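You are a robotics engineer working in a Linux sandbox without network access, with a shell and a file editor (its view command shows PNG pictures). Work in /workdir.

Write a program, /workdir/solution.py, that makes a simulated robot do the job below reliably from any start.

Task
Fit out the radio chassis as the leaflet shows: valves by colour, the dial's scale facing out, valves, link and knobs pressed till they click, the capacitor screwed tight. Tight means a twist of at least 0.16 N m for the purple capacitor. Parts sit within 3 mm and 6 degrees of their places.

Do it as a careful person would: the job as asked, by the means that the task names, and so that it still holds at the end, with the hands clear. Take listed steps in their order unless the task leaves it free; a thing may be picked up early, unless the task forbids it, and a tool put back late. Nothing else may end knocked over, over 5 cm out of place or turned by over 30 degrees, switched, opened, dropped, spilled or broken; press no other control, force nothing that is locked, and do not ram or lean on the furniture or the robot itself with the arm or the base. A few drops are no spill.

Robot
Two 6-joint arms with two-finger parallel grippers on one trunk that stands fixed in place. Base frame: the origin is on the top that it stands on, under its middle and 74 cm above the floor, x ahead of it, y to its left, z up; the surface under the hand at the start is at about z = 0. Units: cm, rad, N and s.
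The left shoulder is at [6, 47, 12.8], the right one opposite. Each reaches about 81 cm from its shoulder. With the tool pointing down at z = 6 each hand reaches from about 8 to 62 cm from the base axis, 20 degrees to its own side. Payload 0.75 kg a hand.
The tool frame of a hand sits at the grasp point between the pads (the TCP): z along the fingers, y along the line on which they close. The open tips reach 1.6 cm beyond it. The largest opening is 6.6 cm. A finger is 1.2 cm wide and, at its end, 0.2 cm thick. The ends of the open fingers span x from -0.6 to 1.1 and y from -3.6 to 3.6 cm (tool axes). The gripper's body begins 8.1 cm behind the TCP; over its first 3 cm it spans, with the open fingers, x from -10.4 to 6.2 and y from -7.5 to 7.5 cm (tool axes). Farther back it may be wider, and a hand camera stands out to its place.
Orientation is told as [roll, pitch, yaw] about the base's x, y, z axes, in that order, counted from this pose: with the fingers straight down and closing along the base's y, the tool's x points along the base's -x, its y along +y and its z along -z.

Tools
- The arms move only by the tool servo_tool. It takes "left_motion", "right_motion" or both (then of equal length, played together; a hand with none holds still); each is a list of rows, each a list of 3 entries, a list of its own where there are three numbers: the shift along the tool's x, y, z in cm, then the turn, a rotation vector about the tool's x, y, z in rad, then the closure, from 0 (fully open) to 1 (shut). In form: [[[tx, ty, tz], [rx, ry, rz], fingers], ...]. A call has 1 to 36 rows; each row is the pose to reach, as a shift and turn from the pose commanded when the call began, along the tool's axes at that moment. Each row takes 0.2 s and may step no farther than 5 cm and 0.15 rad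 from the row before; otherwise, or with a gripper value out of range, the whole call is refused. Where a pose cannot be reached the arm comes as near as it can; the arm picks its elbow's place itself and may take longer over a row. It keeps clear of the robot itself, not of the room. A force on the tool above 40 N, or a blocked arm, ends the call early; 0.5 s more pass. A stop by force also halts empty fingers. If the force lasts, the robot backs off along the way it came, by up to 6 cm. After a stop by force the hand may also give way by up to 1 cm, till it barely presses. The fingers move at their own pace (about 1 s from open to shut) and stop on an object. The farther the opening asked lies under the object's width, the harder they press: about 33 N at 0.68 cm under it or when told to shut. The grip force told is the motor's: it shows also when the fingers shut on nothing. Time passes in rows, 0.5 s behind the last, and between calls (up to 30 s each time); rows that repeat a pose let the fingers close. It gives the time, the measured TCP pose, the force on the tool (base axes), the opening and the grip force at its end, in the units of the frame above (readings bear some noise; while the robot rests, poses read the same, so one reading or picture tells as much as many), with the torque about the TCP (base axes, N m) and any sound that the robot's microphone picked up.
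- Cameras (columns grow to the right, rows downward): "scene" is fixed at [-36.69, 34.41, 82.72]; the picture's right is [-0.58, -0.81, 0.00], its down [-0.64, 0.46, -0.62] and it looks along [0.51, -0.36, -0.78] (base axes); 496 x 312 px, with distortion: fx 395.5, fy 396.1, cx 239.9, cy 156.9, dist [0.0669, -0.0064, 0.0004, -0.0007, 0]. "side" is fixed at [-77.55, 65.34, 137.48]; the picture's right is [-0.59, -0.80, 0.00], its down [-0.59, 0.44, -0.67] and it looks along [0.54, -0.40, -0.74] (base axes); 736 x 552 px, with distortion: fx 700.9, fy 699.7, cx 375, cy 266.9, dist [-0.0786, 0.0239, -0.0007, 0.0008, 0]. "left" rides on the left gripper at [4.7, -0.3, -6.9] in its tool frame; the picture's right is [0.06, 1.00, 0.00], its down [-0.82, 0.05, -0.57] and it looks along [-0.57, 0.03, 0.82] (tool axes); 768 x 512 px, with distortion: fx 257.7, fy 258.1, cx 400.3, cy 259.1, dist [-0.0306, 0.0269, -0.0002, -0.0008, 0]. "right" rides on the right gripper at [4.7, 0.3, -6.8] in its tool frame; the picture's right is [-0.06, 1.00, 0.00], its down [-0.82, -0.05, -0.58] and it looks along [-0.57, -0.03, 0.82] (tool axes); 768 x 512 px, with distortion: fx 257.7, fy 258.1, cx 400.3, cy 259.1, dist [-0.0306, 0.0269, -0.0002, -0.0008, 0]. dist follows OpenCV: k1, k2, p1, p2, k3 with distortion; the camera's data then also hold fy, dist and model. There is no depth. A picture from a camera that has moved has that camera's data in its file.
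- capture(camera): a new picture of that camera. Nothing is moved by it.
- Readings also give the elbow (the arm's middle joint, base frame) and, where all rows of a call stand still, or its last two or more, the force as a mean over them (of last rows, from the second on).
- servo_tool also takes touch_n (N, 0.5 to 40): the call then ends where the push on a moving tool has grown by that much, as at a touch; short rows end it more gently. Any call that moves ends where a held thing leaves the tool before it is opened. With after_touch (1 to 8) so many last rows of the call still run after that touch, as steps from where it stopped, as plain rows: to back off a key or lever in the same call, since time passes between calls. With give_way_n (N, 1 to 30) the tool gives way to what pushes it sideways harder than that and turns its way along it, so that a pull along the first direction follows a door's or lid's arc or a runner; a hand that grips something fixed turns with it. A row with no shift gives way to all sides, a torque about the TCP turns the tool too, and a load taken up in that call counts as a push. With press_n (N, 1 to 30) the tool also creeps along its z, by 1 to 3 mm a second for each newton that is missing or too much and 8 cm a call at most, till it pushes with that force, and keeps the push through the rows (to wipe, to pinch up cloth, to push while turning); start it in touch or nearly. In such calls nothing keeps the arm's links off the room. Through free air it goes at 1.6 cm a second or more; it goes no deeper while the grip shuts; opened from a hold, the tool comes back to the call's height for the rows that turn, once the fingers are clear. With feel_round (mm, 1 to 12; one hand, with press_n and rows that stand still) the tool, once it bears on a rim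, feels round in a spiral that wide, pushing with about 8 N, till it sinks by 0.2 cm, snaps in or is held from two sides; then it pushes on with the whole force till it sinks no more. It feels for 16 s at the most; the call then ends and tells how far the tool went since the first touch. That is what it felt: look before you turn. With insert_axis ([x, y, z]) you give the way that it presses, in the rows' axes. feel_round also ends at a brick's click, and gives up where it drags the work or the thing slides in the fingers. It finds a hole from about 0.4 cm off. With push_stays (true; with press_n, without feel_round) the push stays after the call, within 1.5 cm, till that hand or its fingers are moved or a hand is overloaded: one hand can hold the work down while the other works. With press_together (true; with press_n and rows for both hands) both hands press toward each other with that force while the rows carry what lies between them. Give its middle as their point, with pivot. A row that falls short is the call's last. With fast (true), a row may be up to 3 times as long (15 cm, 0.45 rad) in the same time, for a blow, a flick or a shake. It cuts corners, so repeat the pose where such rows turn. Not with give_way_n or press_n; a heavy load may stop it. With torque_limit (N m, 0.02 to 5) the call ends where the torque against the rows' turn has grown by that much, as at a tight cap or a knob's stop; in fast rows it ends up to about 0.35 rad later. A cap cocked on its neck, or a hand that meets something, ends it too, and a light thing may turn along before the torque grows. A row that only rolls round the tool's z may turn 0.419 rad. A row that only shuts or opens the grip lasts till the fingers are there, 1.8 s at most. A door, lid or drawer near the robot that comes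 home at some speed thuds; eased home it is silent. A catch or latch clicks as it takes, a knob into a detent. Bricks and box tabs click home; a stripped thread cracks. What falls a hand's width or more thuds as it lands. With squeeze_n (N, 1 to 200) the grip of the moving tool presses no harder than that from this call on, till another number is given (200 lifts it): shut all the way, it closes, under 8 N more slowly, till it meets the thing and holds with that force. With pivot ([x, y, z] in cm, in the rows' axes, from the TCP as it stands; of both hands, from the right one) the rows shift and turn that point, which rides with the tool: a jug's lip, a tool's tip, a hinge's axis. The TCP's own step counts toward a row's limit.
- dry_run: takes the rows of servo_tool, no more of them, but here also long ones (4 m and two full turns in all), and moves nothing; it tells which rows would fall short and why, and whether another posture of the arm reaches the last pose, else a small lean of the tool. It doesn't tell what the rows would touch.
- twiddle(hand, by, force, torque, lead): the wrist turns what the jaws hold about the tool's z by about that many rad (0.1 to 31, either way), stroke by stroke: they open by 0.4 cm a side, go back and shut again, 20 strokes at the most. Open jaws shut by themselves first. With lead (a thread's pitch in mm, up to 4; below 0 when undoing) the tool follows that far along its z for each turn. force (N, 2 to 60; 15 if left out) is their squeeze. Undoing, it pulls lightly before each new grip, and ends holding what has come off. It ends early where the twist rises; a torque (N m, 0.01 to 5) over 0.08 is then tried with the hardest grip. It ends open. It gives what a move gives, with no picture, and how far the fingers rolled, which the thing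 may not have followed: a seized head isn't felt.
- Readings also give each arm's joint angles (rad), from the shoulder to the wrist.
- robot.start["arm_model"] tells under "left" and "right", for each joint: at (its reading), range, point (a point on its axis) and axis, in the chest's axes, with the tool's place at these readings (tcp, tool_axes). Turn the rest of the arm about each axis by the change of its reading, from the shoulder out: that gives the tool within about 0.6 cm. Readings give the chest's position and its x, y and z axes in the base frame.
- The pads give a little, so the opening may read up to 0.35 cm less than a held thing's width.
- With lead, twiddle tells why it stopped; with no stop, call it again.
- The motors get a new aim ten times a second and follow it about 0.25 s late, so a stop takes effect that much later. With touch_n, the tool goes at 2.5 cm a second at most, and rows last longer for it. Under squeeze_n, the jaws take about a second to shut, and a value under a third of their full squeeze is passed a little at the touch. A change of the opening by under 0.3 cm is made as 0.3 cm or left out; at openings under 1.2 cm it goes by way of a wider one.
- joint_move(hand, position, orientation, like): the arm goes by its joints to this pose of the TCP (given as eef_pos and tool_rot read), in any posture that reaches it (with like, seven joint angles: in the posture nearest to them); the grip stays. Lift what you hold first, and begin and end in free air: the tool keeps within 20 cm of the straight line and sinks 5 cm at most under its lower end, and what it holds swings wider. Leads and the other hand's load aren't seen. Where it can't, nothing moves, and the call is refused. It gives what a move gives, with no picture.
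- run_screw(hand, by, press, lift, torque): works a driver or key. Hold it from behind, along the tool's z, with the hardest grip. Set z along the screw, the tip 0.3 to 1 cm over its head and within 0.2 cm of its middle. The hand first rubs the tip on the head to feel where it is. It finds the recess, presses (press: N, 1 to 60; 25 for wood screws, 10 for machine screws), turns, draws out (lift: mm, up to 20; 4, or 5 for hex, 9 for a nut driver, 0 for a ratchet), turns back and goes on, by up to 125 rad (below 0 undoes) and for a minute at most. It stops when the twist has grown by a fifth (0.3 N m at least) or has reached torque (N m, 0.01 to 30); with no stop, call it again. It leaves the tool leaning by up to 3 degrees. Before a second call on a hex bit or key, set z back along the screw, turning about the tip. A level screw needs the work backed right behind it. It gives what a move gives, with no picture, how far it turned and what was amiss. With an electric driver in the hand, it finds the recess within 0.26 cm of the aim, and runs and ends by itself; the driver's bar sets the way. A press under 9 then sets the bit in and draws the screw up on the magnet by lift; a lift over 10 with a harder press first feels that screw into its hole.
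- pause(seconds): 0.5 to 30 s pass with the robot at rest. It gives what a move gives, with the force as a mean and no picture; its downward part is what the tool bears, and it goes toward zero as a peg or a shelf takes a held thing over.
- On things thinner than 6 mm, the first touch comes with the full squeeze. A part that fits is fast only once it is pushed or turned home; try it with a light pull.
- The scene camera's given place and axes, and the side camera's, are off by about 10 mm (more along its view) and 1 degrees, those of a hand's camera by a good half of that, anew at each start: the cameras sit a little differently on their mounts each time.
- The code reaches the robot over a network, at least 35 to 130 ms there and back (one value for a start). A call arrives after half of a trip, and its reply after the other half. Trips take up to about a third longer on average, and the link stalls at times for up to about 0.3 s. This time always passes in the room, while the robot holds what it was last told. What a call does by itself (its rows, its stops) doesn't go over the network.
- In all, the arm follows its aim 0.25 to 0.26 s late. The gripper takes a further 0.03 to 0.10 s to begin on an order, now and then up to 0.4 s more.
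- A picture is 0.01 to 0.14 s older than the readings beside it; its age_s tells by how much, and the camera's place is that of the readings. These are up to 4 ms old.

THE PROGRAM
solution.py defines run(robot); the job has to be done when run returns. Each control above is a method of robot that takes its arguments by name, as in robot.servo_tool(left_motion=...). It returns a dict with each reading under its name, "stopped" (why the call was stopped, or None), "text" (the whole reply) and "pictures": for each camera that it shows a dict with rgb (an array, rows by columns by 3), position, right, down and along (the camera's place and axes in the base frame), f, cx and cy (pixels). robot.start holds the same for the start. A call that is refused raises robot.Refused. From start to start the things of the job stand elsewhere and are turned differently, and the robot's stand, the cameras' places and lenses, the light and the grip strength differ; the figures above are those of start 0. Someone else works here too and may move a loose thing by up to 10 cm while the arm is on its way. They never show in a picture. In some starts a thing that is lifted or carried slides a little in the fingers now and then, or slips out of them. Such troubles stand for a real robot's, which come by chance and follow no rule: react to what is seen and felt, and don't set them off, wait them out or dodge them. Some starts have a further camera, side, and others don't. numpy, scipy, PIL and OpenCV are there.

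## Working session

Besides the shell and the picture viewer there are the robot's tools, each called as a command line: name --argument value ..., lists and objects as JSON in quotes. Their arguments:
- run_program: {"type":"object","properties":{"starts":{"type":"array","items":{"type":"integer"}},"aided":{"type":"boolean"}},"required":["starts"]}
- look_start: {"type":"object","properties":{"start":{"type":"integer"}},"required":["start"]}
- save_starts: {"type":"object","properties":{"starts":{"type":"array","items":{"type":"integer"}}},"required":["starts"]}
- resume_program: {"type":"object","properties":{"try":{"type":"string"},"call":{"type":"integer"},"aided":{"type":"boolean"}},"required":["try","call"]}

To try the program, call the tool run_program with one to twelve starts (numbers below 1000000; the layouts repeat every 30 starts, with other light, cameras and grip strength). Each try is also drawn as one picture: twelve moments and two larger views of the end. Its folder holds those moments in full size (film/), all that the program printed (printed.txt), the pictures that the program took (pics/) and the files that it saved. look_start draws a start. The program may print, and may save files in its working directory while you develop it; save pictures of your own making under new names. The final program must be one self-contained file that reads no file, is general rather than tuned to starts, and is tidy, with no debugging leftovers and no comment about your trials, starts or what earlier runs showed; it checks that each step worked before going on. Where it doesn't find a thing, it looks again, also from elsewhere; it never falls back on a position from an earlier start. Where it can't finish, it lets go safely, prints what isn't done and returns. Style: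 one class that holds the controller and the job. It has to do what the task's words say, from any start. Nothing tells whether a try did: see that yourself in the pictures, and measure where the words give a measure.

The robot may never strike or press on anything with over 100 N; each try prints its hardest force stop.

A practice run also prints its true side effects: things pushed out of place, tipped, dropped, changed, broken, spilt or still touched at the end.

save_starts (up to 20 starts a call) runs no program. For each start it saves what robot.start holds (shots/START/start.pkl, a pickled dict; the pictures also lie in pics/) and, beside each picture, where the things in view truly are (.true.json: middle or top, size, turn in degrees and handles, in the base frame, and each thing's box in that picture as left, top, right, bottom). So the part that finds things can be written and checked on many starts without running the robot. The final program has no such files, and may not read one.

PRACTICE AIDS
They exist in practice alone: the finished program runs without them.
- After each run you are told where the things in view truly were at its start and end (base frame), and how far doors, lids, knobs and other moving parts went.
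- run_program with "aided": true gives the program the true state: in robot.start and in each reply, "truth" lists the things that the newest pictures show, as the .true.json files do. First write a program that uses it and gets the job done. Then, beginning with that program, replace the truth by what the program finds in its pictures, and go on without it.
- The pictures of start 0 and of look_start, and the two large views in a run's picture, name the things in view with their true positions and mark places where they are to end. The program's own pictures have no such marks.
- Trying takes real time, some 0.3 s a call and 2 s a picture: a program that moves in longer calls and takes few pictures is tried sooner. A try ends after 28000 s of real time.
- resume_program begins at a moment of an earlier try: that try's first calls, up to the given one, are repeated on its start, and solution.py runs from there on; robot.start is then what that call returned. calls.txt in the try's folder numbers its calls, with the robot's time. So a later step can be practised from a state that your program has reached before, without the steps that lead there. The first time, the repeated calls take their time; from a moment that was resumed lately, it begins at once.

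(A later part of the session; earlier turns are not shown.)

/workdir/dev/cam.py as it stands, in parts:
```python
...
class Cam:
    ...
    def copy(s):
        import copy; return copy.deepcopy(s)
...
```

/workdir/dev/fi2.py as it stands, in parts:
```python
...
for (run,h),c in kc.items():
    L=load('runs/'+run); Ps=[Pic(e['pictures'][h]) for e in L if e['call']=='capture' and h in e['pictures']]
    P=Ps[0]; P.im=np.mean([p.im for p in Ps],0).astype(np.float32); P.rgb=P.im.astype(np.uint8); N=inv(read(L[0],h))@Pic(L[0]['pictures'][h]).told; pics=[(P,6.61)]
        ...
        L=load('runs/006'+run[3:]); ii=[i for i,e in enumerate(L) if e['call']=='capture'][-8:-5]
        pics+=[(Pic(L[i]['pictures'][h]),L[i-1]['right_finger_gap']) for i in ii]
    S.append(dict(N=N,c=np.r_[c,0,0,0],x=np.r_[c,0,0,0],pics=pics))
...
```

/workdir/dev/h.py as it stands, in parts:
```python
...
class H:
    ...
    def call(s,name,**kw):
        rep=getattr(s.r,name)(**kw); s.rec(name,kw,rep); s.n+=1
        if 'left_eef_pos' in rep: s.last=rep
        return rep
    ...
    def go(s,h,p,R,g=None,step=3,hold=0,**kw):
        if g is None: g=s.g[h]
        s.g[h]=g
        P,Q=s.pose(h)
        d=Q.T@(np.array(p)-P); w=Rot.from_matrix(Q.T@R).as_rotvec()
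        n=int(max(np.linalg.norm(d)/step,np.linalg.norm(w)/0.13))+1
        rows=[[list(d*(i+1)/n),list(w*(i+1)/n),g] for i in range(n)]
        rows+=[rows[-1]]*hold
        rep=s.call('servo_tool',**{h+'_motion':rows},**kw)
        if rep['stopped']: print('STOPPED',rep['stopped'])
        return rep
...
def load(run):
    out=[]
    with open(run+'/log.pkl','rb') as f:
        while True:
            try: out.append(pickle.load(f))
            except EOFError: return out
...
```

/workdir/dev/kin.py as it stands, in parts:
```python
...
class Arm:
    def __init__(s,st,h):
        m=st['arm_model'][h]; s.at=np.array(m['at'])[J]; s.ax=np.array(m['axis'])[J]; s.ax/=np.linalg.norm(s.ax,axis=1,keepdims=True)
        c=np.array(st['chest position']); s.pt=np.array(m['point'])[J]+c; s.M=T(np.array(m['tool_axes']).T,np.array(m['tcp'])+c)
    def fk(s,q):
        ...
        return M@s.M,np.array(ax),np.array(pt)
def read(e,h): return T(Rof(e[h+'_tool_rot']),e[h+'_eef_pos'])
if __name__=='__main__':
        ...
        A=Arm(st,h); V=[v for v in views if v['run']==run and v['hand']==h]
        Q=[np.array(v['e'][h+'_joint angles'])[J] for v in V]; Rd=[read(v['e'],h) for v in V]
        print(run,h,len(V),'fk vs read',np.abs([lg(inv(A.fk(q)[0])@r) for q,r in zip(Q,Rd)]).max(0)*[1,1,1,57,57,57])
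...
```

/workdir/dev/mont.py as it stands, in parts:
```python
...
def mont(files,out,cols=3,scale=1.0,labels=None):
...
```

```bash
cd /workdir; cat > dev/core.py <<'E'
"""Fits out a radio chassis with two light arms and their hand cameras.

Lengths are in cm. Unless told otherwise, poses are 4x4 matrices in the chassis's frame: the
origin is on the table under its middle, x points to its back, y to its left and z up.
"""
import itertools
from types import SimpleNamespace

import cv2
import numpy as np
from scipy.optimize import least_squares
from scipy.spatial.transform import Rotation

UP = np.array([0.0, 0.0, 1.0])
DOWN = np.diag([-1.0, 1.0, -1.0])          # the tool's axes with the fingers straight down
JOINTS = [0, 1, 3, 4, 5, 6]                # the readings that belong to real joints
DEAD_BAND = np.array([2, 8, 8, 2, 2, 2.5]) * 1e-3
OPEN = 6.6
LUMA = np.array([0.299, 0.587, 0.114])

DECK = 4.5
SOCKETS = {"red": (0.4, 12.4), "yellow": (0.4, 6.2), "green": (0.4, 0.0), "blue": (0.4, -6.2),
           "white": (0.4, -12.4), "link": (6.8, -5.4)}
COILS = [(6.8, 12.8), (6.8, 6.6)]
STUD = (6.8, 0.4)
SPINDLES = [(-6.2, -3.0), (-6.2, -8.2), (-6.2, -13.4)]
SLOT = (-6.6, 8.2)
# Colour steps are differences of log RGB, so that neither light nor colour cast changes them.
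RING_STEPS = {"red": (-0.33, -0.95, -0.87), "yellow": (0.0, -0.17, -1.0), "green": (-0.82, -0.44, -0.73),
              "blue": (-0.96, -0.51, 0.15), "white": (0.4, 0.43, 0.55), "link": (-1.2, -1.2, -1.1)}
# A finger's outline as its camera sees it (tool axes, y counted from the pad).
FINGER = np.array([[2.02, 2.89, -4.44], [0.91, 0.02, 1.65], [-0.09, -0.02, 1.55], [-3.5, 0.93, -7.51]])


class Trouble(Exception):
    """A step did not work."""


def frame(place=(0, 0, 0), axes=np.eye(3)):
    pose = np.eye(4)
    pose[:3, :3], pose[:3, 3] = axes, place
    return pose


def spin(vector):
    return cv2.Rodrigues(np.asarray(vector, float))[0]


def step(six):
    return frame(six[:3], spin(six[3:]))


def six(pose):
    return np.r_[pose[:3, 3], Rotation.from_matrix(pose[:3, :3]).as_rotvec()]


def inverse(pose):
    return frame(-pose[:3, 3] @ pose[:3, :3], pose[:3, :3].T)


def apply(pose, points):
    return np.asarray(points, float) @ pose[:3, :3].T + pose[:3, 3]


def shifted(pose, shift):
    return frame(shift) @ pose


def upright(x, y, z, yaw=0.0):
    return frame((x, y, z), spin((0, 0, yaw)))


def tool(place, yaw=0.0, lean=0.0):
    """A tool pose. With a positive lean the fingers point ahead and the camera is on the low side."""
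    return frame(place, spin((0, 0, yaw)) @ spin((0, -lean, 0)) @ DOWN)


def grid(*axes):
    return np.stack(np.meshgrid(*axes, indexing="ij"), -1).reshape(-1, len(axes))


# Outlines are rows of: point (3), direction (3), colour step from right to left (3), weight.

def edges(points, directions, colour=None, weight=1.0):
    rows = np.empty((len(points), 10))
    rows[:, :3], rows[:, 3:6], rows[:, 9] = points, directions, weight
    rows[:, 6:9] = np.nan if colour is None else colour
    return rows


def circle(centre, radius, count, colour=None, weight=1.0):
    angle = np.arange(count) * 2 * np.pi / count
    out = np.c_[np.cos(angle), np.sin(angle), 0 * angle]
    return edges(np.asarray(centre) + radius * out, np.cross(UP, out), colour, weight)


def line(start, end, count, colour=None, weight=1.0):
    start, way = np.asarray(start, float), np.subtract(end, start)
    along = (np.arange(count)[:, None] + 1) / (count + 1)
    return edges(start + along * way, way / np.linalg.norm(way), colour, weight)


def chassis_outline(eye):
    rows = []
    for name, place in SOCKETS.items():
        ring = circle((*place, DECK + 0.1), 2.35, 48, RING_STEPS[name], 0.3 if name == "yellow" else 1)
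        top = ring[:, :3] + (eye - ring[:, :3]) * 1.4 / (eye[2] - DECK)
        rows.append(ring[np.linalg.norm(top[:, :2] - place, axis=1) > 1.65])
    rows.append(circle((*STUD, DECK + 0.1), 1.19, 24, (-1.2, -1.5, -1.7)))
    rows += [circle((*place, DECK + 0.25), 0.73, 10, (-0.25, -0.45, -1.0), 0.3) for place in SPINDLES]
    return np.vstack(rows)


def finger_outline(gap):
    rows = []
    for side in (1, -1):
        corners = ((FINGER + (0, gap / 2, 0)) * (1, side, 1))[::side]
        for start, end in zip(corners, corners[1:]):
            rows.append(line(start, end, 4 + int(3 * np.linalg.norm(end - start)), (-1.3, -1.2, -1.1)))
    return np.vstack(rows)


def develop(shot):
    """A picture without lens distortion, ready for measuring."""
    focal = np.array([shot["f"], shot.get("fy", shot["f"])])
    centre = np.array([shot["cx"], shot["cy"]])
    matrix = np.array([[focal[0], 0, centre[0]], [0, focal[1], centre[1]], [0, 0, 1]])
    height, width = shot["rgb"].shape[:2]
    across, down = cv2.initUndistortRectifyMap(matrix, np.array(shot.get("dist", [0] * 5), float), None,
                                               matrix, (width, height), cv2.CV_32FC1)
    rgb = cv2.remap(np.ascontiguousarray(shot["rgb"]), across, down, cv2.INTER_CUBIC)
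    left, _, right = np.linalg.svd(np.array([shot["right"], shot["down"], shot["along"]]).T)
    clear = (across > 2) & (across < width - 3) & (down > 2) & (down < height - 3)
    return SimpleNamespace(rgb=cv2.GaussianBlur(rgb.astype(np.float32), (0, 0), 0.7), focal=focal, centre=centre,
                           clear=clear.astype(np.uint8), told=frame(shot["position"], left @ right))


def pixels(picture, points):
    """Where points given in the camera's axes lie in its picture."""
    return points[..., :2] / np.maximum(points[..., 2:], 0.3) * picture.focal + picture.centre


def sample(image, where):
    flat = np.clip(where, -9, 4000).astype(np.float32).reshape(-1, 2)
    padded = np.concatenate([flat, np.zeros((-len(flat) % 1024 + 1024, 2), np.float32)]).reshape(-1, 1024, 2)
    values = cv2.remap(image, padded, None, cv2.INTER_LINEAR).reshape(-1, *image.shape[2:])
    return values[:len(flat)].reshape(*where.shape[:-1], *image.shape[2:])


def find_edges(picture, pose, rows, reach):
    """Seeks each outline point across its edge. pose leads into the camera's axes."""
    at = pixels(picture, apply(pose, rows[:, :3]))
    along = pixels(picture, apply(pose, rows[:, :3] + 0.01 * rows[:, 3:6])) - at
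    along /= np.linalg.norm(along, axis=1, keepdims=True) + 1e-12
    across = np.c_[along[:, 1], -along[:, 0]]
    offsets = np.arange(-reach - 2, reach + 2.01, 0.5)
    probes = at[:, None] + offsets[:, None] * across[:, None]
    values = sum(sample(picture.rgb, probes + k * along[:, None]) for k in (-1, 0, 1)) / 3
    logs, luma = np.log(values + 8), values @ LUMA
    slope = (luma[:, 5:-3] - luma[:, 3:-5]) * np.sign(luma[:, 8:] - luma[:, :-8])
    wanted = rows[:, None, 6:9]
    miss = np.linalg.norm(logs[:, 8:] - logs[:, :-8] - wanted, axis=2) / np.linalg.norm(wanted, axis=2)
    near = np.exp(-0.5 * (offsets[4:-4] / reach) ** 2)
    merit = slope * np.clip(2 * (0.85 - np.nan_to_num(miss)), 0, 1) * near
    merit = merit[:, 1:-1] * (slope[:, 1:-1] >= slope[:, 2:]) * (slope[:, 1:-1] >= slope[:, :-2])
    index, best = np.arange(len(rows)), merit.argmax(1)
    before, peak, after = (slope[index, best + k] for k in range(3))
    fine = np.clip(0.5 * (before - after) / np.minimum(before - 2 * peak + after, -1e-6), -1, 1)
    found = at + (offsets[best + 5] + 0.5 * fine)[:, None] * across
    seen = sample(picture.clear, at) > 0
    return found, across, seen, seen & (merit[index, best] > 2.0) & (sample(picture.clear, found) > 0)


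def fit_outline(picture, outline, pose_of, spread, reaches=(6, 4, 3, 2, 2)):
    """Fits the parameters of pose_of (thing to camera), each expected within its spread of zero."""
    spread = np.asarray(spread, float)
    values = np.zeros(len(spread))
    for reach in reaches:
        rows = outline(inverse(pose_of(values))[:3, 3])
        found, across, seen, good = find_edges(picture, pose_of(values), rows, reach)

        def misses(at):
            return ((pixels(picture, apply(pose_of(at), rows[:, :3])) - found) * across).sum(1)

        slopes = np.array([misses(values + 1e-4 * e) - misses(values) for e in np.eye(len(values))]).T / 1e-4
        for _ in range(6):
            miss = misses(values)
            weight = good * rows[:, 9] / (1 + (miss / max(reach / 4, 0.6)) ** 2) ** 2
            information = slopes.T @ (weight[:, None] * slopes)
            values = values - np.linalg.solve(information + np.diag(spread ** -2),
                                              slopes.T @ (weight * miss) + values / spread ** 2)
    hits = good & (abs(misses(values)) < 1)
    return SimpleNamespace(values=values, information=information, hits=int(hits.sum()),
                           share=hits.sum() / max(seen.sum(), 1))


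class RadioFitter:
    def __init__(self, robot):
        self.robot = robot
        self.state = robot.start
        self.base = frame((-20, 0, 0))      # the robot's base; set when the chassis is found
        self.arms = {hand: self.new_arm(hand) for hand in ("right", "left")}

    # ---- the arms' model

    def new_arm(self, hand):
        start = self.robot.start
        model, chest = start["arm_model"][hand], np.array(start["chest position"])
        axes = np.array(model["axis"])[JOINTS]
        left, _, right = np.linalg.svd(np.array(model["tool_axes"]).T)
        arm = SimpleNamespace(hand=hand, side=1 if hand == "left" else -1, at=np.array(model["at"])[JOINTS],
                              axes=axes / np.linalg.norm(axes, axis=1, keepdims=True),
                              points=np.array(model["point"])[JOINTS] + chest,
                              limits=np.array(model["range"])[JOINTS],
                              tcp=frame(np.array(model["tcp"]) + chest, left @ right),
                              errors=np.zeros(12), camera_shift=np.zeros(6), sightings=[],
                              wind=np.zeros(6), closure=0.0)
        arm.mount = inverse(self.read_pose(arm)) @ develop(start["pictures"][hand]).told
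        return arm

    def read_pose(self, arm):
        axes = Rotation.from_euler("xyz", self.state[arm.hand + "_tool_rot"]).as_matrix() @ DOWN
        return frame(self.state[arm.hand + "_eef_pos"], axes)

    def joints(self, arm):
        """Joint angles that give the pose as read, which is told more finely than they are."""
        return self.solve(arm, self.read_pose(arm), np.array(self.state[arm.hand + "_joint angles"])[JOINTS])

    def forward(self, arm, angles):
        """The tool's pose in the base frame, its Jacobian, and the joints' places."""
        pose, axes, points = np.eye(4), [], []
        for axis, point, angle in zip(arm.axes, arm.points, angles - arm.at):
            axes.append(pose[:3, :3] @ axis)
            points.append(apply(pose, point))
            turn = spin(axis * angle)
            pose = pose @ frame(point - turn @ point, turn)
        pose, axes, points = pose @ arm.tcp, np.array(axes), np.array(points)
        return pose, np.r_[np.cross(axes, pose[:3, 3] - points).T, axes.T], points

    def solve(self, arm, goal, angles):
        """Joint angles for a pose in the base frame, or None."""
        for _ in range(25):
            pose, jacobian, _ = self.forward(arm, angles)
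            miss = np.r_[goal[:3, 3] - pose[:3, 3], cv2.Rodrigues(goal[:3, :3] @ pose[:3, :3].T)[0].ravel()]
            change = np.linalg.lstsq(jacobian, miss, rcond=1e-5)[0]
            angles = angles + change / max(1, abs(change).max() / 0.5)
            if abs(change).max() < 2e-4:
                return angles
        return None

    def bend(self, arm, angles, errors):
        """How far the true joints lie from their readings: a fixed offset and a sag under gravity."""
        _, jacobian, points = self.forward(arm, angles)
        lever = np.cross(points[5] - points, -UP) * jacobian[3:].T / 30
        return errors[:6] + lever.sum(1) * np.array([0, errors[6], errors[7], 0, errors[8], 0])

    def true_pose(self, arm, angles, errors=None):
        errors = arm.errors if errors is None else errors
        return shifted(self.base @ self.forward(arm, angles + self.bend(arm, angles, errors))[0], errors[9:])

    def where(self, arm):
        return self.true_pose(arm, self.joints(arm))

    def angles_for(self, arm, goal, near=None):
        """The joint readings at which the tool truly is at goal, or None if it is out of reach."""
        goal = inverse(self.base) @ shifted(goal, -arm.errors[9:])
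        if near is None:
            out = goal[:2, 3] - arm.points[0][:2]
            swing = np.arctan2(out[1], out[0]) * arm.axes[0][2]
            roll = swing - np.arctan2(-goal[0, 1], goal[1, 1]) * arm.axes[0][2]
            near = np.array([swing, 0.2, 1.4, 0, 1.5, (roll + np.pi) % (2 * np.pi) - np.pi])
        angles = self.solve(arm, goal, near)
        if angles is None:
            return None
        angles = angles - self.bend(arm, angles, arm.errors)
        return angles if ((angles > arm.limits[:, 0] + 0.03) & (angles < arm.limits[:, 1] - 0.03)).all() else None

    # ---- moving

    def call(self, name, **arguments):
        reply = getattr(self.robot, name)(**arguments)
        if "left_eef_pos" in reply:
            self.state = reply
        return reply

    def gap(self, arm):
        return self.state[arm.hand + "_finger_gap"]

    def play(self, arm, path, **options):
        """Follows joint angles row by row, leading each joint by its friction's dead band."""
        before = last = self.joints(arm)
        wind = arm.wind
        origin = previous = self.forward(arm, before + wind)[0]
        rows = []
        for angles in path:
            moving = abs(angles - last) > 8e-4
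            wind = np.where(moving, np.sign(angles - last) * DEAD_BAND, wind)
            last = np.where(moving, angles, last)
            pose = self.forward(arm, last + wind)[0]
            way = six(inverse(previous) @ pose)
            parts = int(max(np.linalg.norm(way[:3]) / 4.5, np.linalg.norm(way[3:]) / 0.145)) + 1
            rows += [previous @ step(way * (k + 1) / parts) for k in range(parts)]
            previous = pose
        while rows:
            count = next((k for k, pose in enumerate(rows[:36])
                          if np.linalg.norm(six(inverse(origin) @ pose)[3:]) > 2.8), 36)
            batch, rows = rows[:count], rows[count:]
            motion = [[way[:3].tolist(), way[3:].tolist(), arm.closure]
                      for way in (six(inverse(origin) @ pose) for pose in batch)]
            reply = self.call("servo_tool", **{arm.hand + "_motion": motion}, **options)
            origin = batch[-1]
            if reply["stopped"]:
                arm.wind = np.zeros(6)
                return reply
        arm.wind = np.clip(last + wind - self.joints(arm), -DEAD_BAND, DEAD_BAND)
        return reply

    def straight(self, arm, start, goal, angles, stride):
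        way = np.r_[goal[:3, 3] - start[:3, 3], six(goal @ inverse(start))[3:]]
        count = int(max(np.linalg.norm(way[:3]) / stride, np.linalg.norm(way[3:]) / 0.1)) + 1
        path = []
        for share in np.arange(1, count + 1) / count:
            pose = frame(start[:3, 3] + share * way[:3], spin(share * way[3:]) @ start[:3, :3])
            angles = self.angles_for(arm, pose, angles)
            if angles is None:
                raise Trouble("the way is out of reach")
            path.append(angles)
        return path

    def move(self, arm, *goals, stride=1.5, **options):
        """Goes through the goals on straight lines."""
        start, path = self.where(arm), [self.joints(arm)]
        for goal in goals:
            path += self.straight(arm, start, goal, path[-1], stride)
            start = goal
        return self.play(arm, path[1:], **options)

    def settle(self, arm, goal, within=0.07, tries=4):
        for _ in range(tries):
            miss = six(inverse(goal) @ self.where(arm))
            if np.linalg.norm(miss[:2]) < within and abs(miss[2]) < 2 * within and abs(miss[3:]).max() < within / 6:
                return
            self.move(arm, goal)

    def swing(self, arm, goal):
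        """Goes to goal on an arc round the shoulder, so that the wrist never winds past its stops."""
        first, last = self.joints(arm), self.angles_for(arm, goal)
        if last is None:
            raise Trouble("the place is out of reach")
        start = self.where(arm)
        count = int(max(np.linalg.norm(goal[:3, 3] - start[:3, 3]) / 3, abs(last - first).max() / 0.12)) + 2
        path = []
        for share in (1 - np.cos(np.pi * np.arange(1, count + 1) / count)) / 4 + np.arange(1, count + 1) / count / 2:
            angles = first + share * (last - first)
            pose = self.true_pose(arm, angles)
            dip = start[2, 3] + share * (goal[2, 3] - start[2, 3]) - pose[2, 3]
            raised = self.angles_for(arm, shifted(pose, dip * UP), angles)
            path.append(angles if raised is None else raised)
        return self.play(arm, path)

    def grip(self, arm, gap, **options):
        arm.closure = float(np.clip(1 - gap / OPEN, 0, 1))
        return self.call("servo_tool", **{arm.hand + "_motion": [[[0, 0, 0], [0, 0, 0], arm.closure]] * 2}, **options)

    # ---- seeing

    def snap(self, arm):
        """A picture from the hand's camera, with that camera's pose as the arm's model gives it."""
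        picture = develop(self.call("capture", camera=arm.hand)["pictures"][arm.hand])
        near = self.joints(arm)
        picture.angles = self.solve(arm, picture.told @ inverse(arm.mount), near)
        picture.arm, picture.gap = arm, self.gap(arm)
        picture.whole = picture.clear
        self.aim(picture)
        return picture

    def camera(self, arm):
        return arm.mount @ step(arm.camera_shift)

    def aim(self, picture):
        """Sets the picture's pose and blanks out the fingers."""
        arm = picture.arm
        picture.pose = self.true_pose(arm, picture.angles) @ self.camera(arm)
        picture.clear = picture.whole.copy()
        for side in (1, -1):
            corners = np.vstack([FINGER, [[-3.5, 12, -7.5], [2.6, 12, -5.5]]]) + (0, picture.gap / 2, 0)
            outline = pixels(picture, apply(inverse(self.camera(arm)), corners * (1, side, 1))).astype(np.int32)
            cv2.fillPoly(picture.clear, [outline], 0)
            cv2.polylines(picture.clear, [outline], True, 0, 5)

    def sight_chassis(self, picture, slack=1.0):
        """Corrects the picture's pose by the chassis's rings, and keeps it for the arm's calibration."""
        guess = picture.pose
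        pivot = picture.pose @ inverse(self.camera(picture.arm))
        fit = fit_outline(picture, chassis_outline, lambda v: inverse(pivot @ step(v) @ inverse(pivot) @ guess),
                          slack * np.array([0.15, 0.15, 0.15, 0.006, 0.006, 0.006]),
                          (6, 4, 3, 2, 2) if slack < 2 else (14, 10, 6, 4, 3, 2, 2))
        if fit.hits < 25 or fit.share < 0.2:
            return False
        picture.pose = pivot @ step(fit.values) @ inverse(pivot) @ guess
        wobble = np.diag(np.array([0.05, 0.05, 0.05, 0.002, 0.002, 0.002]) ** 2)
        doubt = np.linalg.inv(fit.information + np.diag([1, 1, 1, 400, 400, 400]) * 0.1) + wobble
        picture.arm.sightings.append((picture.angles, picture.pose, np.linalg.cholesky(np.linalg.inv(doubt)).T))
        picture.fit = fit
        return True

    def calibrate(self, arm):
        """Fits the arm's errors to all its sightings of the chassis."""
        back = inverse(self.camera(arm))
        spread = np.array([0.02, 0.012, 0.012, 0.04, 0.03, 0.07, 0.004, 0.004, 0.004, 1.0, 1.0, 0.2])

        def misses(errors):
            return np.concatenate([weight @ six(inverse(pose @ back) @ self.true_pose(arm, angles, errors))
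                                   for angles, pose, weight in arm.sightings] + [errors / spread])

        arm.errors = least_squares(misses, arm.errors, x_scale=spread, loss="soft_l1", f_scale=2, max_nfev=6).x

    def calibrate_camera(self, arm, pictures):
        """Finds the camera's true place on the hand from the outline of the open fingers."""
        mean = SimpleNamespace(**vars(pictures[0]))
        mean.rgb, mean.clear = np.mean([picture.rgb for picture in pictures], 0), mean.whole
        rows = finger_outline(mean.gap)
        shifts = grid(np.arange(-1.6, 1.7, 0.1), np.arange(-1.6, 1.7, 0.1), np.arange(-2.4, 2.5, 0.15))
        points = apply(inverse(arm.mount), rows[:, :3])
        inward = np.cross(rows[:, 3:6] @ arm.mount[:3, :3], points)
        inward *= 0.1 / np.linalg.norm(inward, axis=1, keepdims=True)
        logs = np.log(mean.rgb @ LUMA + 8).astype(np.float32)
        inside, outside = (sample(logs, pixels(mean, points + k * inward - shifts[:, None])) for k in (1, -1))
        first = np.r_[shifts[np.minimum(outside - inside, 0.8).sum(1).argmax()], 0, 0, 0]
        fit = fit_outline(mean, lambda eye: rows, lambda v: inverse(arm.mount @ step(first + v)),
                          [0.5, 0.5, 0.5, 0.005, 0.005, 0.005])
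        if fit.share < 0.5:
            raise Trouble("the fingers are not seen")
        arm.camera_shift = first + fit.values

    def find_chassis(self, picture):
        """Searches the picture for the row of coloured rings; gives how the chassis lies from its guess."""
        rows = np.vstack([circle((*place, DECK), 2.35, 10, RING_STEPS[name]) for name, place in SOCKETS.items()])
        inward = 0.45 * np.cross(UP, rows[:, 3:6])
        logs, places = np.log(picture.rgb + 8), grid(np.arange(-12, 12, 0.5), np.arange(-18, 18, 0.5), [0])
        best = (0, None)
        for yaw, rise in itertools.product(np.arange(-0.24, 0.25, 0.04), (-1, 0, 1)):
            turned = upright(0, 0, rise, yaw)
            inner, outer = (pixels(picture, apply(inverse(picture.pose), apply(turned, rows[:, :3] + k * inward)
                                                  + places[:, None])) for k in (1, -1))
            miss = np.linalg.norm(sample(logs, inner) - sample(logs, outer) - rows[:, 6:9], axis=2)
            match = np.clip(0.7 - miss / np.linalg.norm(rows[:, 6:9], axis=1), 0, 1) * sample(picture.clear, inner)
            score = np.sqrt(match.reshape(len(places), len(SOCKETS), -1).mean(2)).mean(1)
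            if score.max() > best[0]:
                best = (score.max(), shifted(turned, places[score.argmax()]))
        return best[1] if best[0] > 0.3 else None

    def learn_arm(self, arm, first):
        """Looks at the chassis from several sides, to learn where it stands and how the arm errs."""
        side, pictures = arm.side, []
        for x, y in ((18, 12), (24, 20), (14, 4), (26, 6)):
            self.swing(arm, self.base @ tool((x, side * y, 23), 0, -0.25))
            pictures.append(self.snap(arm))
            found = self.find_chassis(pictures[-1])
            if found is not None:
                break
        else:
            raise Trouble("the chassis is not found")
        if first:
            self.base = inverse(frame(found[:3, 3] * (1, 1, 0))) @ self.base
            found = frame(found[:3, 3] * UP, found[:3, :3])
            self.aim(pictures[-1])
        pictures[-1].pose = inverse(found) @ pictures[-1].pose
        self.sight_chassis(pictures[-1], 10)
        self.calibrate(arm)
        middle = self.base[1, 3]
        for x, y, z, yaw, lean in ((-3, 16, 17, -0.7, -0.1), (2, 5, 16, 0.6, -0.2), (-2, 3, 14, 0, 0.1),
                                   (3, 12, 22, -1.2, -0.1), (-1, 22, 19, -0.3, -0.35)):
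            self.swing(arm, tool((x, side * y + middle * (0.6 if side * middle > 0 else 0), z), side * yaw, lean))
            pictures.append(self.snap(arm))
            if self.sight_chassis(pictures[-1], 5):
                self.calibrate(arm)
        self.calibrate_camera(arm, pictures)
        if len(arm.sightings) < 3:
            raise Trouble("the chassis is seen too seldom to calibrate the arm")
        self.calibrate(arm)
        return pictures

    def park(self, arm):
        self.swing(arm, self.base @ tool((22, arm.side * 36, 24)))
E
cat > dev/rec.py <<'E'
"""recording wrapper for development"""
import pickle, cv2, time, numpy as np
class Rec:
    def __init__(s,robot):
        s.r=robot; s.Refused=robot.Refused; s.start=robot.start; s.n=0; s.rec('start',{},robot.start)
    def rec(s,name,kw,rep):
        e={k:v for k,v in rep.items() if k!='pictures'}
        e['pictures']={c:{**p,'rgb':cv2.imencode('.png',p['rgb'][...,::-1])[1]} for c,p in (rep.get('pictures') or {}).items()}
        e['call']=name; e['kw']=kw; e['n']=s.n
        with open('log.pkl','ab') as f: pickle.dump(e,f)
    def note(s,**kw):
        with open('log.pkl','ab') as f: pickle.dump(dict(call='note',n=s.n,pictures={},**kw),f)
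    def __getattr__(s,name):
        def f(**kw):
            rep=getattr(s.r,name)(**kw); s.n+=1; s.rec(name,kw,rep); return rep
        return f
def say(*a):
    np.set_printoptions(suppress=True,precision=2,linewidth=200)
    with open('say.txt','a') as f: print(*a,file=f)
E
cat > solution.py <<'E'
import sys; sys.path.insert(0,'/workdir/dev')
from core import *; from rec import *
def run(robot):
    r=Rec(robot); s=RadioFitter(r); t0=time.time()
    R,L=s.arms['right'],s.arms['left']
    def keep(p,tag,**k): r.note(tag=tag,pose=p.pose,cam=s.camera(p.arm),gap=p.gap,base=s.base,hand=p.arm.hand,**k)
    s.park(L)
    truth={}
    for arm in (R,L):
        ps=s.learn_arm(arm,arm is R)
        say(arm.hand,'base',six(s.base),'cam',arm.camera_shift*[1,1,1,57,57,57],'err',arm.errors[:9]*57,arm.errors[9:],[(p.fit.hits,round(p.fit.share,2)) for p in ps if hasattr(p,'fit')])
        for x,y in ((28,28),(16,28),(5,26)):
            s.swing(arm,s.base@tool((x,arm.side*y,22),0,-0.2)); p=s.snap(arm); ok=s.sight_chassis(p,1.5); keep(p,'survey')
            if ok: say('survey',p.fit.hits,p.fit.values*[1,1,1,57,57,57]); s.calibrate(arm)
        for e in [r.start]+[r.capture(camera=c) for c in ('scene','side') if c in r.start['pictures']]:
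            for t in e.get('truth',[]): truth[(t['name'],tuple(t['centre']))]=t
        ch=[t for t in truth.values() if 'chassis' in t['name']]
        r.note(tag='truth',things=list(truth.values()))
        for t in truth.values():
            n=t['name']
            if any(k in n for k in ('chassis','leaflet','block','speaker')) or (t['centre'][1]>5)!=(arm is L): continue
            g=s.base@tool((t['centre'][0],t['centre'][1],max(t['foot_top_z'][1]+4,12 if 'link' in n else 8)),0)
            try:
                s.swing(arm,shifted(g,(0,0,max(0,15-g[2,3])))); rep=s.move(arm,g); m=six(inverse(g)@s.where(arm))
                p=s.snap(arm); keep(p,'close',thing=t); say(n,m*[1,1,1,57,57,57],rep['stopped'])
                s.move(arm,shifted(s.where(arm),(0,0,max(0.1,15-g[2,3]))))
            except Trouble as e: say(n,e)
        s.park(arm)
    say(time.time()-t0,time.process_time())
E
```

```text
(no output)
```

run_program --starts '[0,3,5,21,23,25]' --aided true

```text
start 0: the program ran to its end; ended at 123 s after 99 calls; force stops 0; side effects: none; picture: runs/007_start0/film.png
truly, at the start (base frame, cm): copper valve shield middle [3.0, 23.7, 3.3], turned -117.0 degrees; square coil can middle [31.8, -20.0, 2.9], turned -96.0 degrees; square coil can middle [24.5, -24.5, 2.9], turned -68.0 degrees; tuning dial plate middle [16.6, -32.8, 3.4], turned -101.0 degrees; red radio valve middle [22.4, 27.7, 4.8], turned -94.0 degrees; yellow radio valve middle [29.0, 33.4, 5.4], turned -94.0 degrees; green radio valve middle [22.9, 33.8, 4.5], turned -94.0 degrees; blue radio valve middle [28.2, 21.1, 5.2], turned -94.0 degrees; white radio valve middle [28.6, 27.2, 5.8], turned -94.0 degrees; voltage link middle [22.0, 21.5, 2.5],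 turned -94.0 degrees; purple capacitor middle [34.2, -30.1, 3.0], turned -115.0 degrees; radio knob middle [8.7, -22.3, 1.0], turned -96.0 degrees; radio knob middle [16.9, -20.2, 1.0], turned -98.0 degrees; radio knob middle [5.0, -30.0, 1.0], turned -110.0 degrees; radio chassis middle [19.0, 0.0, 4.6], turned -90.0 degrees; radio leaflet middle [49.4, 0.7, 13.3], turned -77.0 degrees
truly, at the end (base frame, cm): copper valve shield middle [3.0, 23.7, 3.3], turned -117.0 degrees; square coil can middle [31.8, -20.0, 2.9], turned -96.0 degrees; square coil can middle [24.5, -24.5, 2.9], turned -68.0 degrees; tuning dial plate middle [16.6, -32.8, 3.4], turned -101.0 degrees; red radio valve middle [22.4, 27.7, 4.8], turned -94.0 degrees; yellow radio valve middle [29.0, 33.4, 5.4], turned -94.0 degrees; green radio valve middle [22.9, 33.8, 4.5], turned -94.0 degrees; blue radio valve middle [28.2, 21.1, 5.2], turned -94.0 degrees; white radio valve middle [28.6, 27.2, 5.8], turned -94.0 degrees; voltage link middle [22.0, 21.5, 2.5], turned -94.0 degrees; purple capacitor middle [34.2, -30.1, 3.0], turned -115.0 degrees; radio knob middle [8.7, -22.3, 1.0], turned -96.0 degrees; radio knob middle [16.9, -20.2, 1.0], turned -98.0 degrees; radio knob middle [5.0, -30.0, 1.0], turned -110.0 degrees; dial block middle [16.6, -32.8, 1.0], turned -101.0 degrees; valve block middle [25.5, 27.5, 1.0], turned -94.0 degrees

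start 3: the program ran to its end; ended at 118 s after 99 calls; force stops 0; side effects: none; picture: runs/007_start3/film.png
truly, at the start (base frame, cm): copper valve shield middle [4.9, 31.6, 3.3], turned -80.0 degrees; square coil can middle [27.4, -10.4, 2.9], turned -67.0 degrees; square coil can middle [26.1, -18.3, 2.9], turned -101.0 degrees; tuning dial plate middle [16.1, -22.6, 3.4], turned -103.0 degrees; red radio valve middle [25.0, 44.7, 4.8], turned -111.0 degrees; yellow radio valve middle [33.0, 48.3, 5.4], turned -111.0 degrees; green radio valve middle [27.2, 50.5, 4.5], turned -111.0 degrees; blue radio valve middle [28.5, 36.7, 5.2], turned -111.0 degrees; white radio valve middle [30.7, 42.5, 5.8], turned -111.0 degrees; voltage link middle [22.7, 39.0, 2.5], turned -111.0 degrees; purple capacitor middle [37.4, -26.7, 3.0], turned -61.0 degrees; radio knob middle [7.6, -14.4, 1.0], turned -102.0 degrees; radio knob middle [15.9, -11.1, 1.0], turned -80.0 degrees; radio knob middle [8.8, -27.7, 1.0], turned -104.0 degrees; radio leaflet middle [45.8, 0.1, 13.3], turned -79.0 degrees; radio chassis middle [19.0, 10.0, 4.6], turned -90.0 degrees
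truly, at the end (base frame, cm): copper valve shield middle [4.9, 31.6, 3.3], turned -80.0 degrees; square coil can middle [27.4, -10.4, 2.9], turned -67.0 degrees; square coil can middle [26.1, -18.3, 2.9], turned -101.0 degrees; tuning dial plate middle [16.1, -22.6, 3.4], turned -103.0 degrees; red radio valve middle [25.0, 44.7, 4.8], turned -111.0 degrees; yellow radio valve middle [33.0, 48.3, 5.4], turned -111.0 degrees; green radio valve middle [27.2, 50.5, 4.5], turned -111.0 degrees; blue radio valve middle [28.5, 36.7, 5.2], turned -111.0 degrees; white radio valve middle [30.7, 42.5, 5.8], turned -111.0 degrees; voltage link middle [22.7, 39.0, 2.5], turned -111.0 degrees; purple capacitor middle [37.4, -26.7, 3.0], turned -61.0 degrees; radio knob middle [7.6, -14.4, 1.0], turned -102.0 degrees; radio knob middle [15.9, -11.1, 1.0], turned -80.0 degrees; radio knob middle [8.8, -27.7, 1.0], turned -104.0 degrees; valve block middle [27.8, 43.6, 1.0], turned -111.0 degrees; dial block middle [16.1, -22.6, 1.0], turned -103.0 degrees

start 5: the program ran to its end; ended at 122 s after 99 calls; force stops 0; side effects: none; picture: runs/007_start5/film.png
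truly, at the start (base frame, cm): copper valve shield middle [7.1, 22.5, 3.3], turned -93.0 degrees; square coil can middle [26.8, -22.9, 2.9], turned -115.0 degrees; square coil can middle [24.0, -36.0, 2.9], turned -82.0 degrees; tuning dial plate middle [17.9, -30.0, 3.4], turned -88.0 degrees; red radio valve middle [24.6, 36.4, 4.8], turned -124.0 degrees; yellow radio valve middle [33.2, 38.1, 5.4], turned -124.0 degrees; green radio valve middle [28.1, 41.6, 4.5], turned -124.0 degrees; blue radio valve middle [26.3, 27.8, 5.2], turned -124.0 degrees; white radio valve middle [29.8, 32.9, 5.8], turned -124.0 degrees; voltage link middle [21.2, 31.3, 2.5], turned -124.0 degrees; purple capacitor middle [35.4, -39.0, 3.0], turned -74.0 degrees; radio knob middle [7.0, -23.4, 1.0], turned -72.0 degrees; radio knob middle [2.3, -17.3, 1.0], turned -106.0 degrees; radio knob middle [7.4, -30.6, 1.0], turned -78.0 degrees; valve block middle [27.2, 34.7, 1.0], turned -124.0 degrees; radio loudspeaker middle [53.0, 48.0, 3.4], turned -75.0 degrees
truly, at the end (base frame, cm): copper valve shield middle [7.1, 22.5, 3.3], turned -93.0 degrees; square coil can middle [26.8, -22.9, 2.9], turned -115.0 degrees; square coil can middle [24.0, -36.0, 2.9], turned -82.0 degrees; tuning dial plate middle [17.9, -30.0, 3.4], turned -88.0 degrees; red radio valve middle [24.6, 36.4, 4.8], turned -124.0 degrees; yellow radio valve middle [33.2, 38.1, 5.4], turned -124.0 degrees; green radio valve middle [28.1, 41.6, 4.5], turned -124.0 degrees; blue radio valve middle [26.3, 27.8, 5.2], turned -124.0 degrees; white radio valve middle [29.8, 32.9, 5.8], turned -124.0 degrees; voltage link middle [21.2, 31.3, 2.5], turned -124.0 degrees; purple capacitor middle [35.4, -39.0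, 3.0], turned -74.0 degrees; radio knob middle [7.0, -23.4, 1.0], turned -72.0 degrees; radio knob middle [2.3, -17.3, 1.0], turned -106.0 degrees; radio knob middle [7.4, -30.6, 1.0], turned -78.0 degrees; valve block middle [27.2, 34.7, 1.0], turned -124.0 degrees; dial block middle [17.9, -30.0, 1.0], turned -88.0 degrees

start 21: the program ran to its end; ended at 119 s after 99 calls; force stops 0; side effects: none; picture: runs/007_start21/film.png
truly, at the start (base frame, cm): copper valve shield middle [4.9, 24.6, 3.3], turned -62.0 degrees; square coil can middle [32.6, -27.3, 2.9], turned -69.0 degrees; square coil can middle [40.6, -31.2, 2.9], turned -68.0 degrees; tuning dial plate middle [16.7, -28.1, 3.4], turned -66.0 degrees; red radio valve middle [19.2, 35.9, 4.8], turned -106.0 degrees; yellow radio valve middle [26.9, 40.2, 5.4], turned -106.0 degrees; green radio valve middle [20.9, 41.8, 4.5], turned -106.0 degrees; blue radio valve middle [23.5, 28.2, 5.2], turned -106.0 degrees; white radio valve middle [25.2, 34.2, 5.8], turned -106.0 degrees; voltage link middle [17.6, 29.9, 2.5], turned -106.0 degrees; purple capacitor middle [23.9, -40.9, 3.0], turned -87.0 degrees; radio knob middle [0.2, -11.8, 1.0], turned -116.0 degrees; radio knob middle [8.2, -20.0, 1.0], turned -83.0 degrees; radio knob middle [7.9, -34.0, 1.0], turned -86.0 degrees; valve block middle [22.2, 35.0, 1.0], turned -106.0 degrees; dial block middle [16.7, -28.1, 1.0], turned -66.0 degrees
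truly, at the end (base frame, cm): copper valve shield middle [4.9, 24.6, 3.3], turned -62.0 degrees; square coil can middle [32.6, -27.3, 2.9], turned -69.0 degrees; square coil can middle [40.6, -31.2, 2.9], turned -68.0 degrees; tuning dial plate middle [16.7, -28.1, 3.4], turned -66.0 degrees; red radio valve middle [19.2, 35.9, 4.8], turned -106.0 degrees; yellow radio valve middle [26.9, 40.2, 5.4], turned -106.0 degrees; green radio valve middle [20.9, 41.8, 4.5], turned -106.0 degrees; blue radio valve middle [23.5, 28.2, 5.2], turned -106.0 degrees; white radio valve middle [25.2, 34.2, 5.8], turned -106.0 degrees; voltage link middle [17.6, 29.9, 2.5], turned -106.0 degrees; purple capacitor middle [23.9, -40.9, 3.0], turned -87.0 degrees; radio knob middle [0.2, -11.8, 1.0], turned -116.0 degrees; radio knob middle [8.2, -20.0, 1.0], turned -83.0 degrees; radio knob middle [7.9, -34.0, 1.0], turned -86.0 degrees; valve block middle [22.2, 35.0, 1.0], turned -106.0 degrees; dial block middle [16.7, -28.1, 1.0], turned -66.0 degrees

start 23: the program ran to its end; ended at 117 s after 99 calls; force stops 0; side effects: none; picture: runs/007_start23/film.png
truly, at the start (base frame, cm): copper valve shield middle [3.0, 30.9, 3.3], turned -107.0 degrees; square coil can middle [27.8, -11.3, 2.9], turned -82.0 degrees; square coil can middle [29.8, -20.3, 2.9], turned -112.0 degrees; tuning dial plate middle [20.4, -17.5, 3.4], turned -84.0 degrees; red radio valve middle [19.3, 41.4, 4.8], turned -103.0 degrees; yellow radio valve middle [26.7, 46.0, 5.4], turned -103.0 degrees; green radio valve middle [20.7, 47.4, 4.5], turned -103.0 degrees; blue radio valve middle [24.0, 33.9, 5.2], turned -103.0 degrees; white radio valve middle [25.3,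 40.0, 5.8], turned -103.0 degrees; voltage link middle [17.9, 35.3, 2.5], turned -103.0 degrees; purple capacitor middle [15.6, -30.3, 3.0], turned -81.0 degrees; radio knob middle [11.4, -10.4, 1.0], turned -108.0 degrees; radio knob middle [2.1, -19.2, 1.0], turned -73.0 degrees; radio knob middle [21.7, -32.2, 1.0], turned -118.0 degrees; valve block middle [22.3, 40.7, 1.0], turned -103.0 degrees; dial block middle [20.4, -17.5, 1.0], turned -84.0 degrees
truly, at the end (base frame, cm): copper valve shield middle [3.0, 30.9, 3.3], turned -107.0 degrees; square coil can middle [27.8, -11.3, 2.9], turned -82.0 degrees; square coil can middle [29.8, -20.3, 2.9], turned -112.0 degrees; tuning dial plate middle [20.4, -17.5, 3.4], turned -84.0 degrees; red radio valve middle [19.3, 41.4, 4.8], turned -103.0 degrees; yellow radio valve middle [26.7, 46.0, 5.4], turned -103.0 degrees; green radio valve middle [20.7, 47.4, 4.5], turned -103.0 degrees; blue radio valve middle [24.0, 33.9, 5.2], turned -103.0 degrees; white radio valve middle [25.3, 40.0, 5.8], turned -103.0 degrees; voltage link middle [17.9, 35.3, 2.5], turned -103.0 degrees; purple capacitor middle [15.6, -30.3, 3.0], turned -81.0 degrees; radio knob middle [11.4, -10.4, 1.0], turned -108.0 degrees; radio knob middle [2.1, -19.2, 1.0], turned -73.0 degrees; radio knob middle [27.4, -31.6, 1.0], turned -119.0 degrees; valve block middle [22.3, 40.7, 1.0], turned -103.0 degrees; dial block middle [20.4, -17.5, 1.0], turned -84.0 degrees

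start 25: the program ran to its end; ended at 116 s after 99 calls; force stops 0; side effects: none; picture: runs/007_start25/film.png
truly, at the start (base frame, cm): copper valve shield middle [7.3, 27.9, 3.3], turned -76.0 degrees; square coil can middle [27.5, -26.6, 2.9], turned -90.0 degrees; square coil can middle [38.0, -30.9, 2.9], turned -54.0 degrees; tuning dial plate middle [17.1, -31.5, 3.4], turned -75.0 degrees; red radio valve middle [16.3, 31.2, 4.8], turned -91.0 degrees; yellow radio valve middle [22.6, 37.4, 5.4], turned -91.0 degrees; green radio valve middle [16.4, 37.4, 4.5], turned -91.0 degrees; blue radio valve middle [22.4, 25.0, 5.2], turned -91.0 degrees; white radio valve middle [22.5, 31.2, 5.8], turned -91.0 degrees; voltage link middle [16.2, 25.0, 2.5], turned -91.0 degrees; purple capacitor middle [25.6, -40.2, 3.0], turned -63.0 degrees; radio knob middle [3.4, -18.9, 1.0], turned -99.0 degrees; radio knob middle [-0.8, -28.7, 1.0], turned -125.0 degrees; radio knob middle [6.0, -34.9, 1.0], turned -108.0 degrees; dial block middle [17.1, -31.5, 1.0], turned -75.0 degrees; valve block middle [19.4, 31.2, 1.0], turned -91.0 degrees
truly, at the end (base frame, cm): copper valve shield middle [7.3, 27.9, 3.3], turned -76.0 degrees; square coil can middle [27.5, -26.6, 2.9], turned -90.0 degrees; square coil can middle [38.0, -30.9, 2.9], turned -54.0 degrees; tuning dial plate middle [17.1, -31.5, 3.4], turned -75.0 degrees; red radio valve middle [16.3, 31.2, 4.8], turned -91.0 degrees; yellow radio valve middle [22.6, 37.4, 5.4], turned -91.0 degrees; green radio valve middle [16.4, 37.4, 4.5], turned -91.0 degrees; blue radio valve middle [22.4, 25.0, 5.2], turned -91.0 degrees; white radio valve middle [22.5, 31.2, 5.8],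 turned -91.0 degrees; voltage link middle [16.2, 25.0, 2.5], turned -91.0 degrees; purple capacitor middle [25.6, -40.2, 3.0], turned -63.0 degrees; radio knob middle [3.4, -18.9, 1.0], turned -99.0 degrees; radio knob middle [-0.8, -28.7, 1.0], turned -125.0 degrees; radio knob middle [6.0, -34.9, 1.0], turned -108.0 degrees; valve block middle [19.4, 31.2, 1.0], turned -91.0 degrees; dial block middle [17.1, -31.5, 1.0], turned -75.0 degrees
```

```bash
cd /workdir; cat runs/007_start23/say.txt | cut -c1-230; for s in 0 3 5 21 25; do grep -E "base|^[0-9]|reach" runs/007_start$s/say.txt| cut -c1-200; done; cat > dev/cl.py <<'E'
import sys,glob; sys.path.insert(0,'/workdir/dev')
from h import load; import core; from core import *; from mont import mont
np.set_printoptions(suppress=True,precision=2,linewidth=200)
def shots(run,tags):
    L=load(run); out=[]
    for i,e in enumerate(L):
        if e['call']=='note' and e['tag'] in tags:
            c=[x for x in L[:i] if x['call']=='capture' and e['hand'] in x['pictures']][-1]['pictures'][e['hand']]
            p=develop({**c,'rgb':cv2.imdecode(c['rgb'],1)[...,::-1]}); p.pose=e['pose']; p.e=e; p.whole=p.clear.copy()
            for side in (1,-1):
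                corners = np.vstack([FINGER, [[-3.5, 12, -7.5], [2.6, 12, -5.5]]]) + (0, e['gap'] / 2, 0)
                o = pixels(p, apply(inverse(e['cam']), corners * (1, side, 1))).astype(np.int32)
                cv2.fillPoly(p.clear, [o], 0); cv2.polylines(p.clear, [o], True, 0, 5)
            out.append(p)
    return out
def show(p,X,half=70,k=2.5,rows=None,pose=None,gam=.8):
    u=pixels(p,apply(inverse(p.pose),X)); M=np.array([[-k,0,k*(half+u[0])],[0,-k,k*(half+u[1])]])
    o=cv2.warpAffine(p.rgb,M,(int(2*half*k),)*2,flags=cv2.INTER_CUBIC); o=np.ascontiguousarray((255*(np.clip(o,0,255)/255)**gam).astype(np.uint8)[...,::-1])
    if rows is not None:
        for q in pixels(p,apply(inverse(p.pose)@(np.eye(4) if pose is None else pose),rows[:,:3])):
            x,y=(M@[*q,1]).round().astype(int)
            if 0<=x<o.shape[1]-1 and 0<=y<o.shape[0]-1: o[y:y+2,x:x+2]=(0,255,0)
    return o
E
python3 - <<'E'
import sys; sys.path.insert(0,'/workdir/dev')
from cl import *
o=[]
for s in (0,21):
  for p in shots(f'runs/007_start{s}',['close']):
    t=p.e['thing']
    if s==21 and 'valve' in t['name'] and 'white' not in t['name'] and 'shield' not in t['name']: continue
    c=apply(p.e['base'],t['centre']); top=t['foot_top_z'][1]
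    o.append(show(p,c+[0,0,(top-c[2])*.5],62,2.5,circle((*c[:2],top),t['size'][0]/2,12)))
mont(o,'v/a.png',6)
E
```

```text
right base [-19.   -9.5   0.    0.    0.    0. ] cam [ 0.29 -0.64  0.38 -0.12 -0.13 -0.37] err [-1.17 -0.6   0.17  1.4   0.28  0.92  0.19 -0.01 -0.03] [-0.45 -0.39 -0.07] [(145, np.float64(0.92)), (93, np.float64(0.76)), (218, np.
survey 68 [-0.16 -0.07 -0.05 -0.25 -0.21  0.14]
square coil can [-0.3  -0.07 -0.16  0.1  -0.28  0.12] None
square coil can [ 0.03  0.02 -0.44 -0.43 -0.18 -0.12] None
tuning dial plate [-0.06  0.14 -0.17 -0.22 -0.2   0.02] None
purple capacitor [ 0.19 -0.11 -0.05  0.11 -0.02  0.02] None
radio knob [-0.07 -0.03 -0.03  0.57 -0.13  0.29] None
radio knob [ 0.12 -0.02 -0.17 -0.56 -0.19  0.37] None
radio knob [ 0.01 -0.17  0.02  0.38  0.48 -0.08] None
left base [-19.   -9.5   0.    0.    0.    0. ] cam [ 1.12  0.31 -0.65  0.53  0.01 -0.48] err [ 2.96  0.52  0.37 -0.79 -2.28  0.88  0.03  0.03  0.05] [1.16 0.12 0.79] [(253, np.float64(0.88)), (112, np.float64(0.72)), (172, np.flo
survey 108 [ 0.52 -0.09  0.01  0.24  0.78 -0.05]
survey 61 [-0.05  0.02 -0.03  0.01 -0.06 -0.19]
copper valve shield [ 0.02 -0.02  0.11  0.03 -0.17  0.29] None
red radio valve [ 0.23  0.    0.08 -0.13  1.1   0.38] None
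yellow radio valve [-0.08  0.05  0.04 -0.05  0.1   0.04] None
green radio valve [ 0.21  0.07 -0.01  0.11  0.33  0.18] None
blue radio valve [-0.   -0.    0.02 -0.38  0.06  0.08] None
white radio valve [0.11 0.1  0.03 0.29 0.44 0.05] None
voltage link [ 0.03  0.1   0.05 -0.35  0.01 -0.26] None
98.77190375328064 8.399054837
right base [-19.5   0.5   0.    0.    0.    0. ] cam [-0.17 -0.37  0.41 -0.03 -0.22 -0.13] err [-0.59 -0.91 -0.18  2.51 -0.47  1.01  0.16 -0.03 -0.02] [ 0.42 -0.65 -0.12] [(223, np.float64(0.9)), (148
left base [-19.5   0.5   0.    0.    0.    0. ] cam [ 0.23  0.39 -1.32  0.01  0.41  0.45] err [ 0.63  0.69 -0.35  1.33 -2.98  5.09  0.27 -0.06 -0.01] [0.29 0.19 1.24] [(157, np.float64(0.67)), (118, n
101.79658365249634 8.170005123
right base [-19.5 -10.    0.    0.    0.    0. ] cam [-0.28  0.38 -0.65  0.31  0.04 -0.21] err [ 0.02 -0.   -0.2   1.27 -0.12 -0.58  0.13  0.01  0.02] [ 0.91 -0.44  0.5 ] [(165, np.float64(0.85)), (98
left base [-19.5 -10.    0.    0.    0.    0. ] cam [-0.06  0.07  0.52 -0.16  0.3   0.15] err [ 0.   -0.42 -0.32 -0.24 -1.44  4.54  0.23  0.02  0.08] [-0.15  0.04  0.21] [(253, np.float64(0.87)), (113
96.076824426651 8.510891305
right base [-20.   0.   0.   0.   0.   0.] cam [-0.25 -0.45  0.66  0.02 -0.28 -0.  ] err [-0.13 -1.04 -0.09  2.26  0.48 -1.7   0.09  0.02 -0.  ] [ 1.71 -0.31 -0.22] [(200, np.float64(0.84)), (145, np.
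left base [-20.   0.   0.   0.   0.   0.] cam [-0.24 -0.34 -1.38 -0.04  0.36 -0.32] err [ 0.97  0.17 -0.48 -1.2   0.    0.4   0.11 -0.12 -0.05] [ 1.19 -0.24  0.62] [(121, np.float64(0.53)), (95, np.fl
99.99280738830566 8.31261117
right base [-19.5   0.5   0.    0.    0.    0. ] cam [-0.07  0.16 -1.07  0.16 -0.09 -0.56] err [-0.1   0.18 -0.49  2.02 -0.05  1.94  0.12 -0.1  -0.03] [ 0.67 -0.93  0.71] [(220, np.float64(0.83)), (14
left base [-19.5   0.5   0.    0.    0.    0. ] cam [0.15 0.32 0.18 0.2  0.17 0.07] err [ 1.08 -0.25 -0.43 -3.92 -0.56  0.46  0.5   0.05  0.07] [ 0.08 -0.65  0.37] [(120, np.float64(0.49)), (63, np.fl
99.9808714389801 8.391780334
right base [-19.5   0.    0.    0.    0.    0. ] cam [ 0.05  0.26 -0.86  0.08 -0.12  0.16] err [-0.08  0.   -0.89  0.5   0.85 -0.52  0.09 -0.03  0.03] [ 0.51 -0.17  0.06] [(227, np.float64(0.85)), (14
left base [-19.5   0.    0.    0.    0.    0. ] cam [ 0.01 -0.05 -0.76  0.36  0.07 -0.75] err [-0.27  0.18 -0.29  1.7   1.31 -0.74 -0.07 -0.1  -0.05] [0.89 0.16 0.42] [(121, np.float64(0.58)), (115, n
96.9708263874054 8.074099168
```

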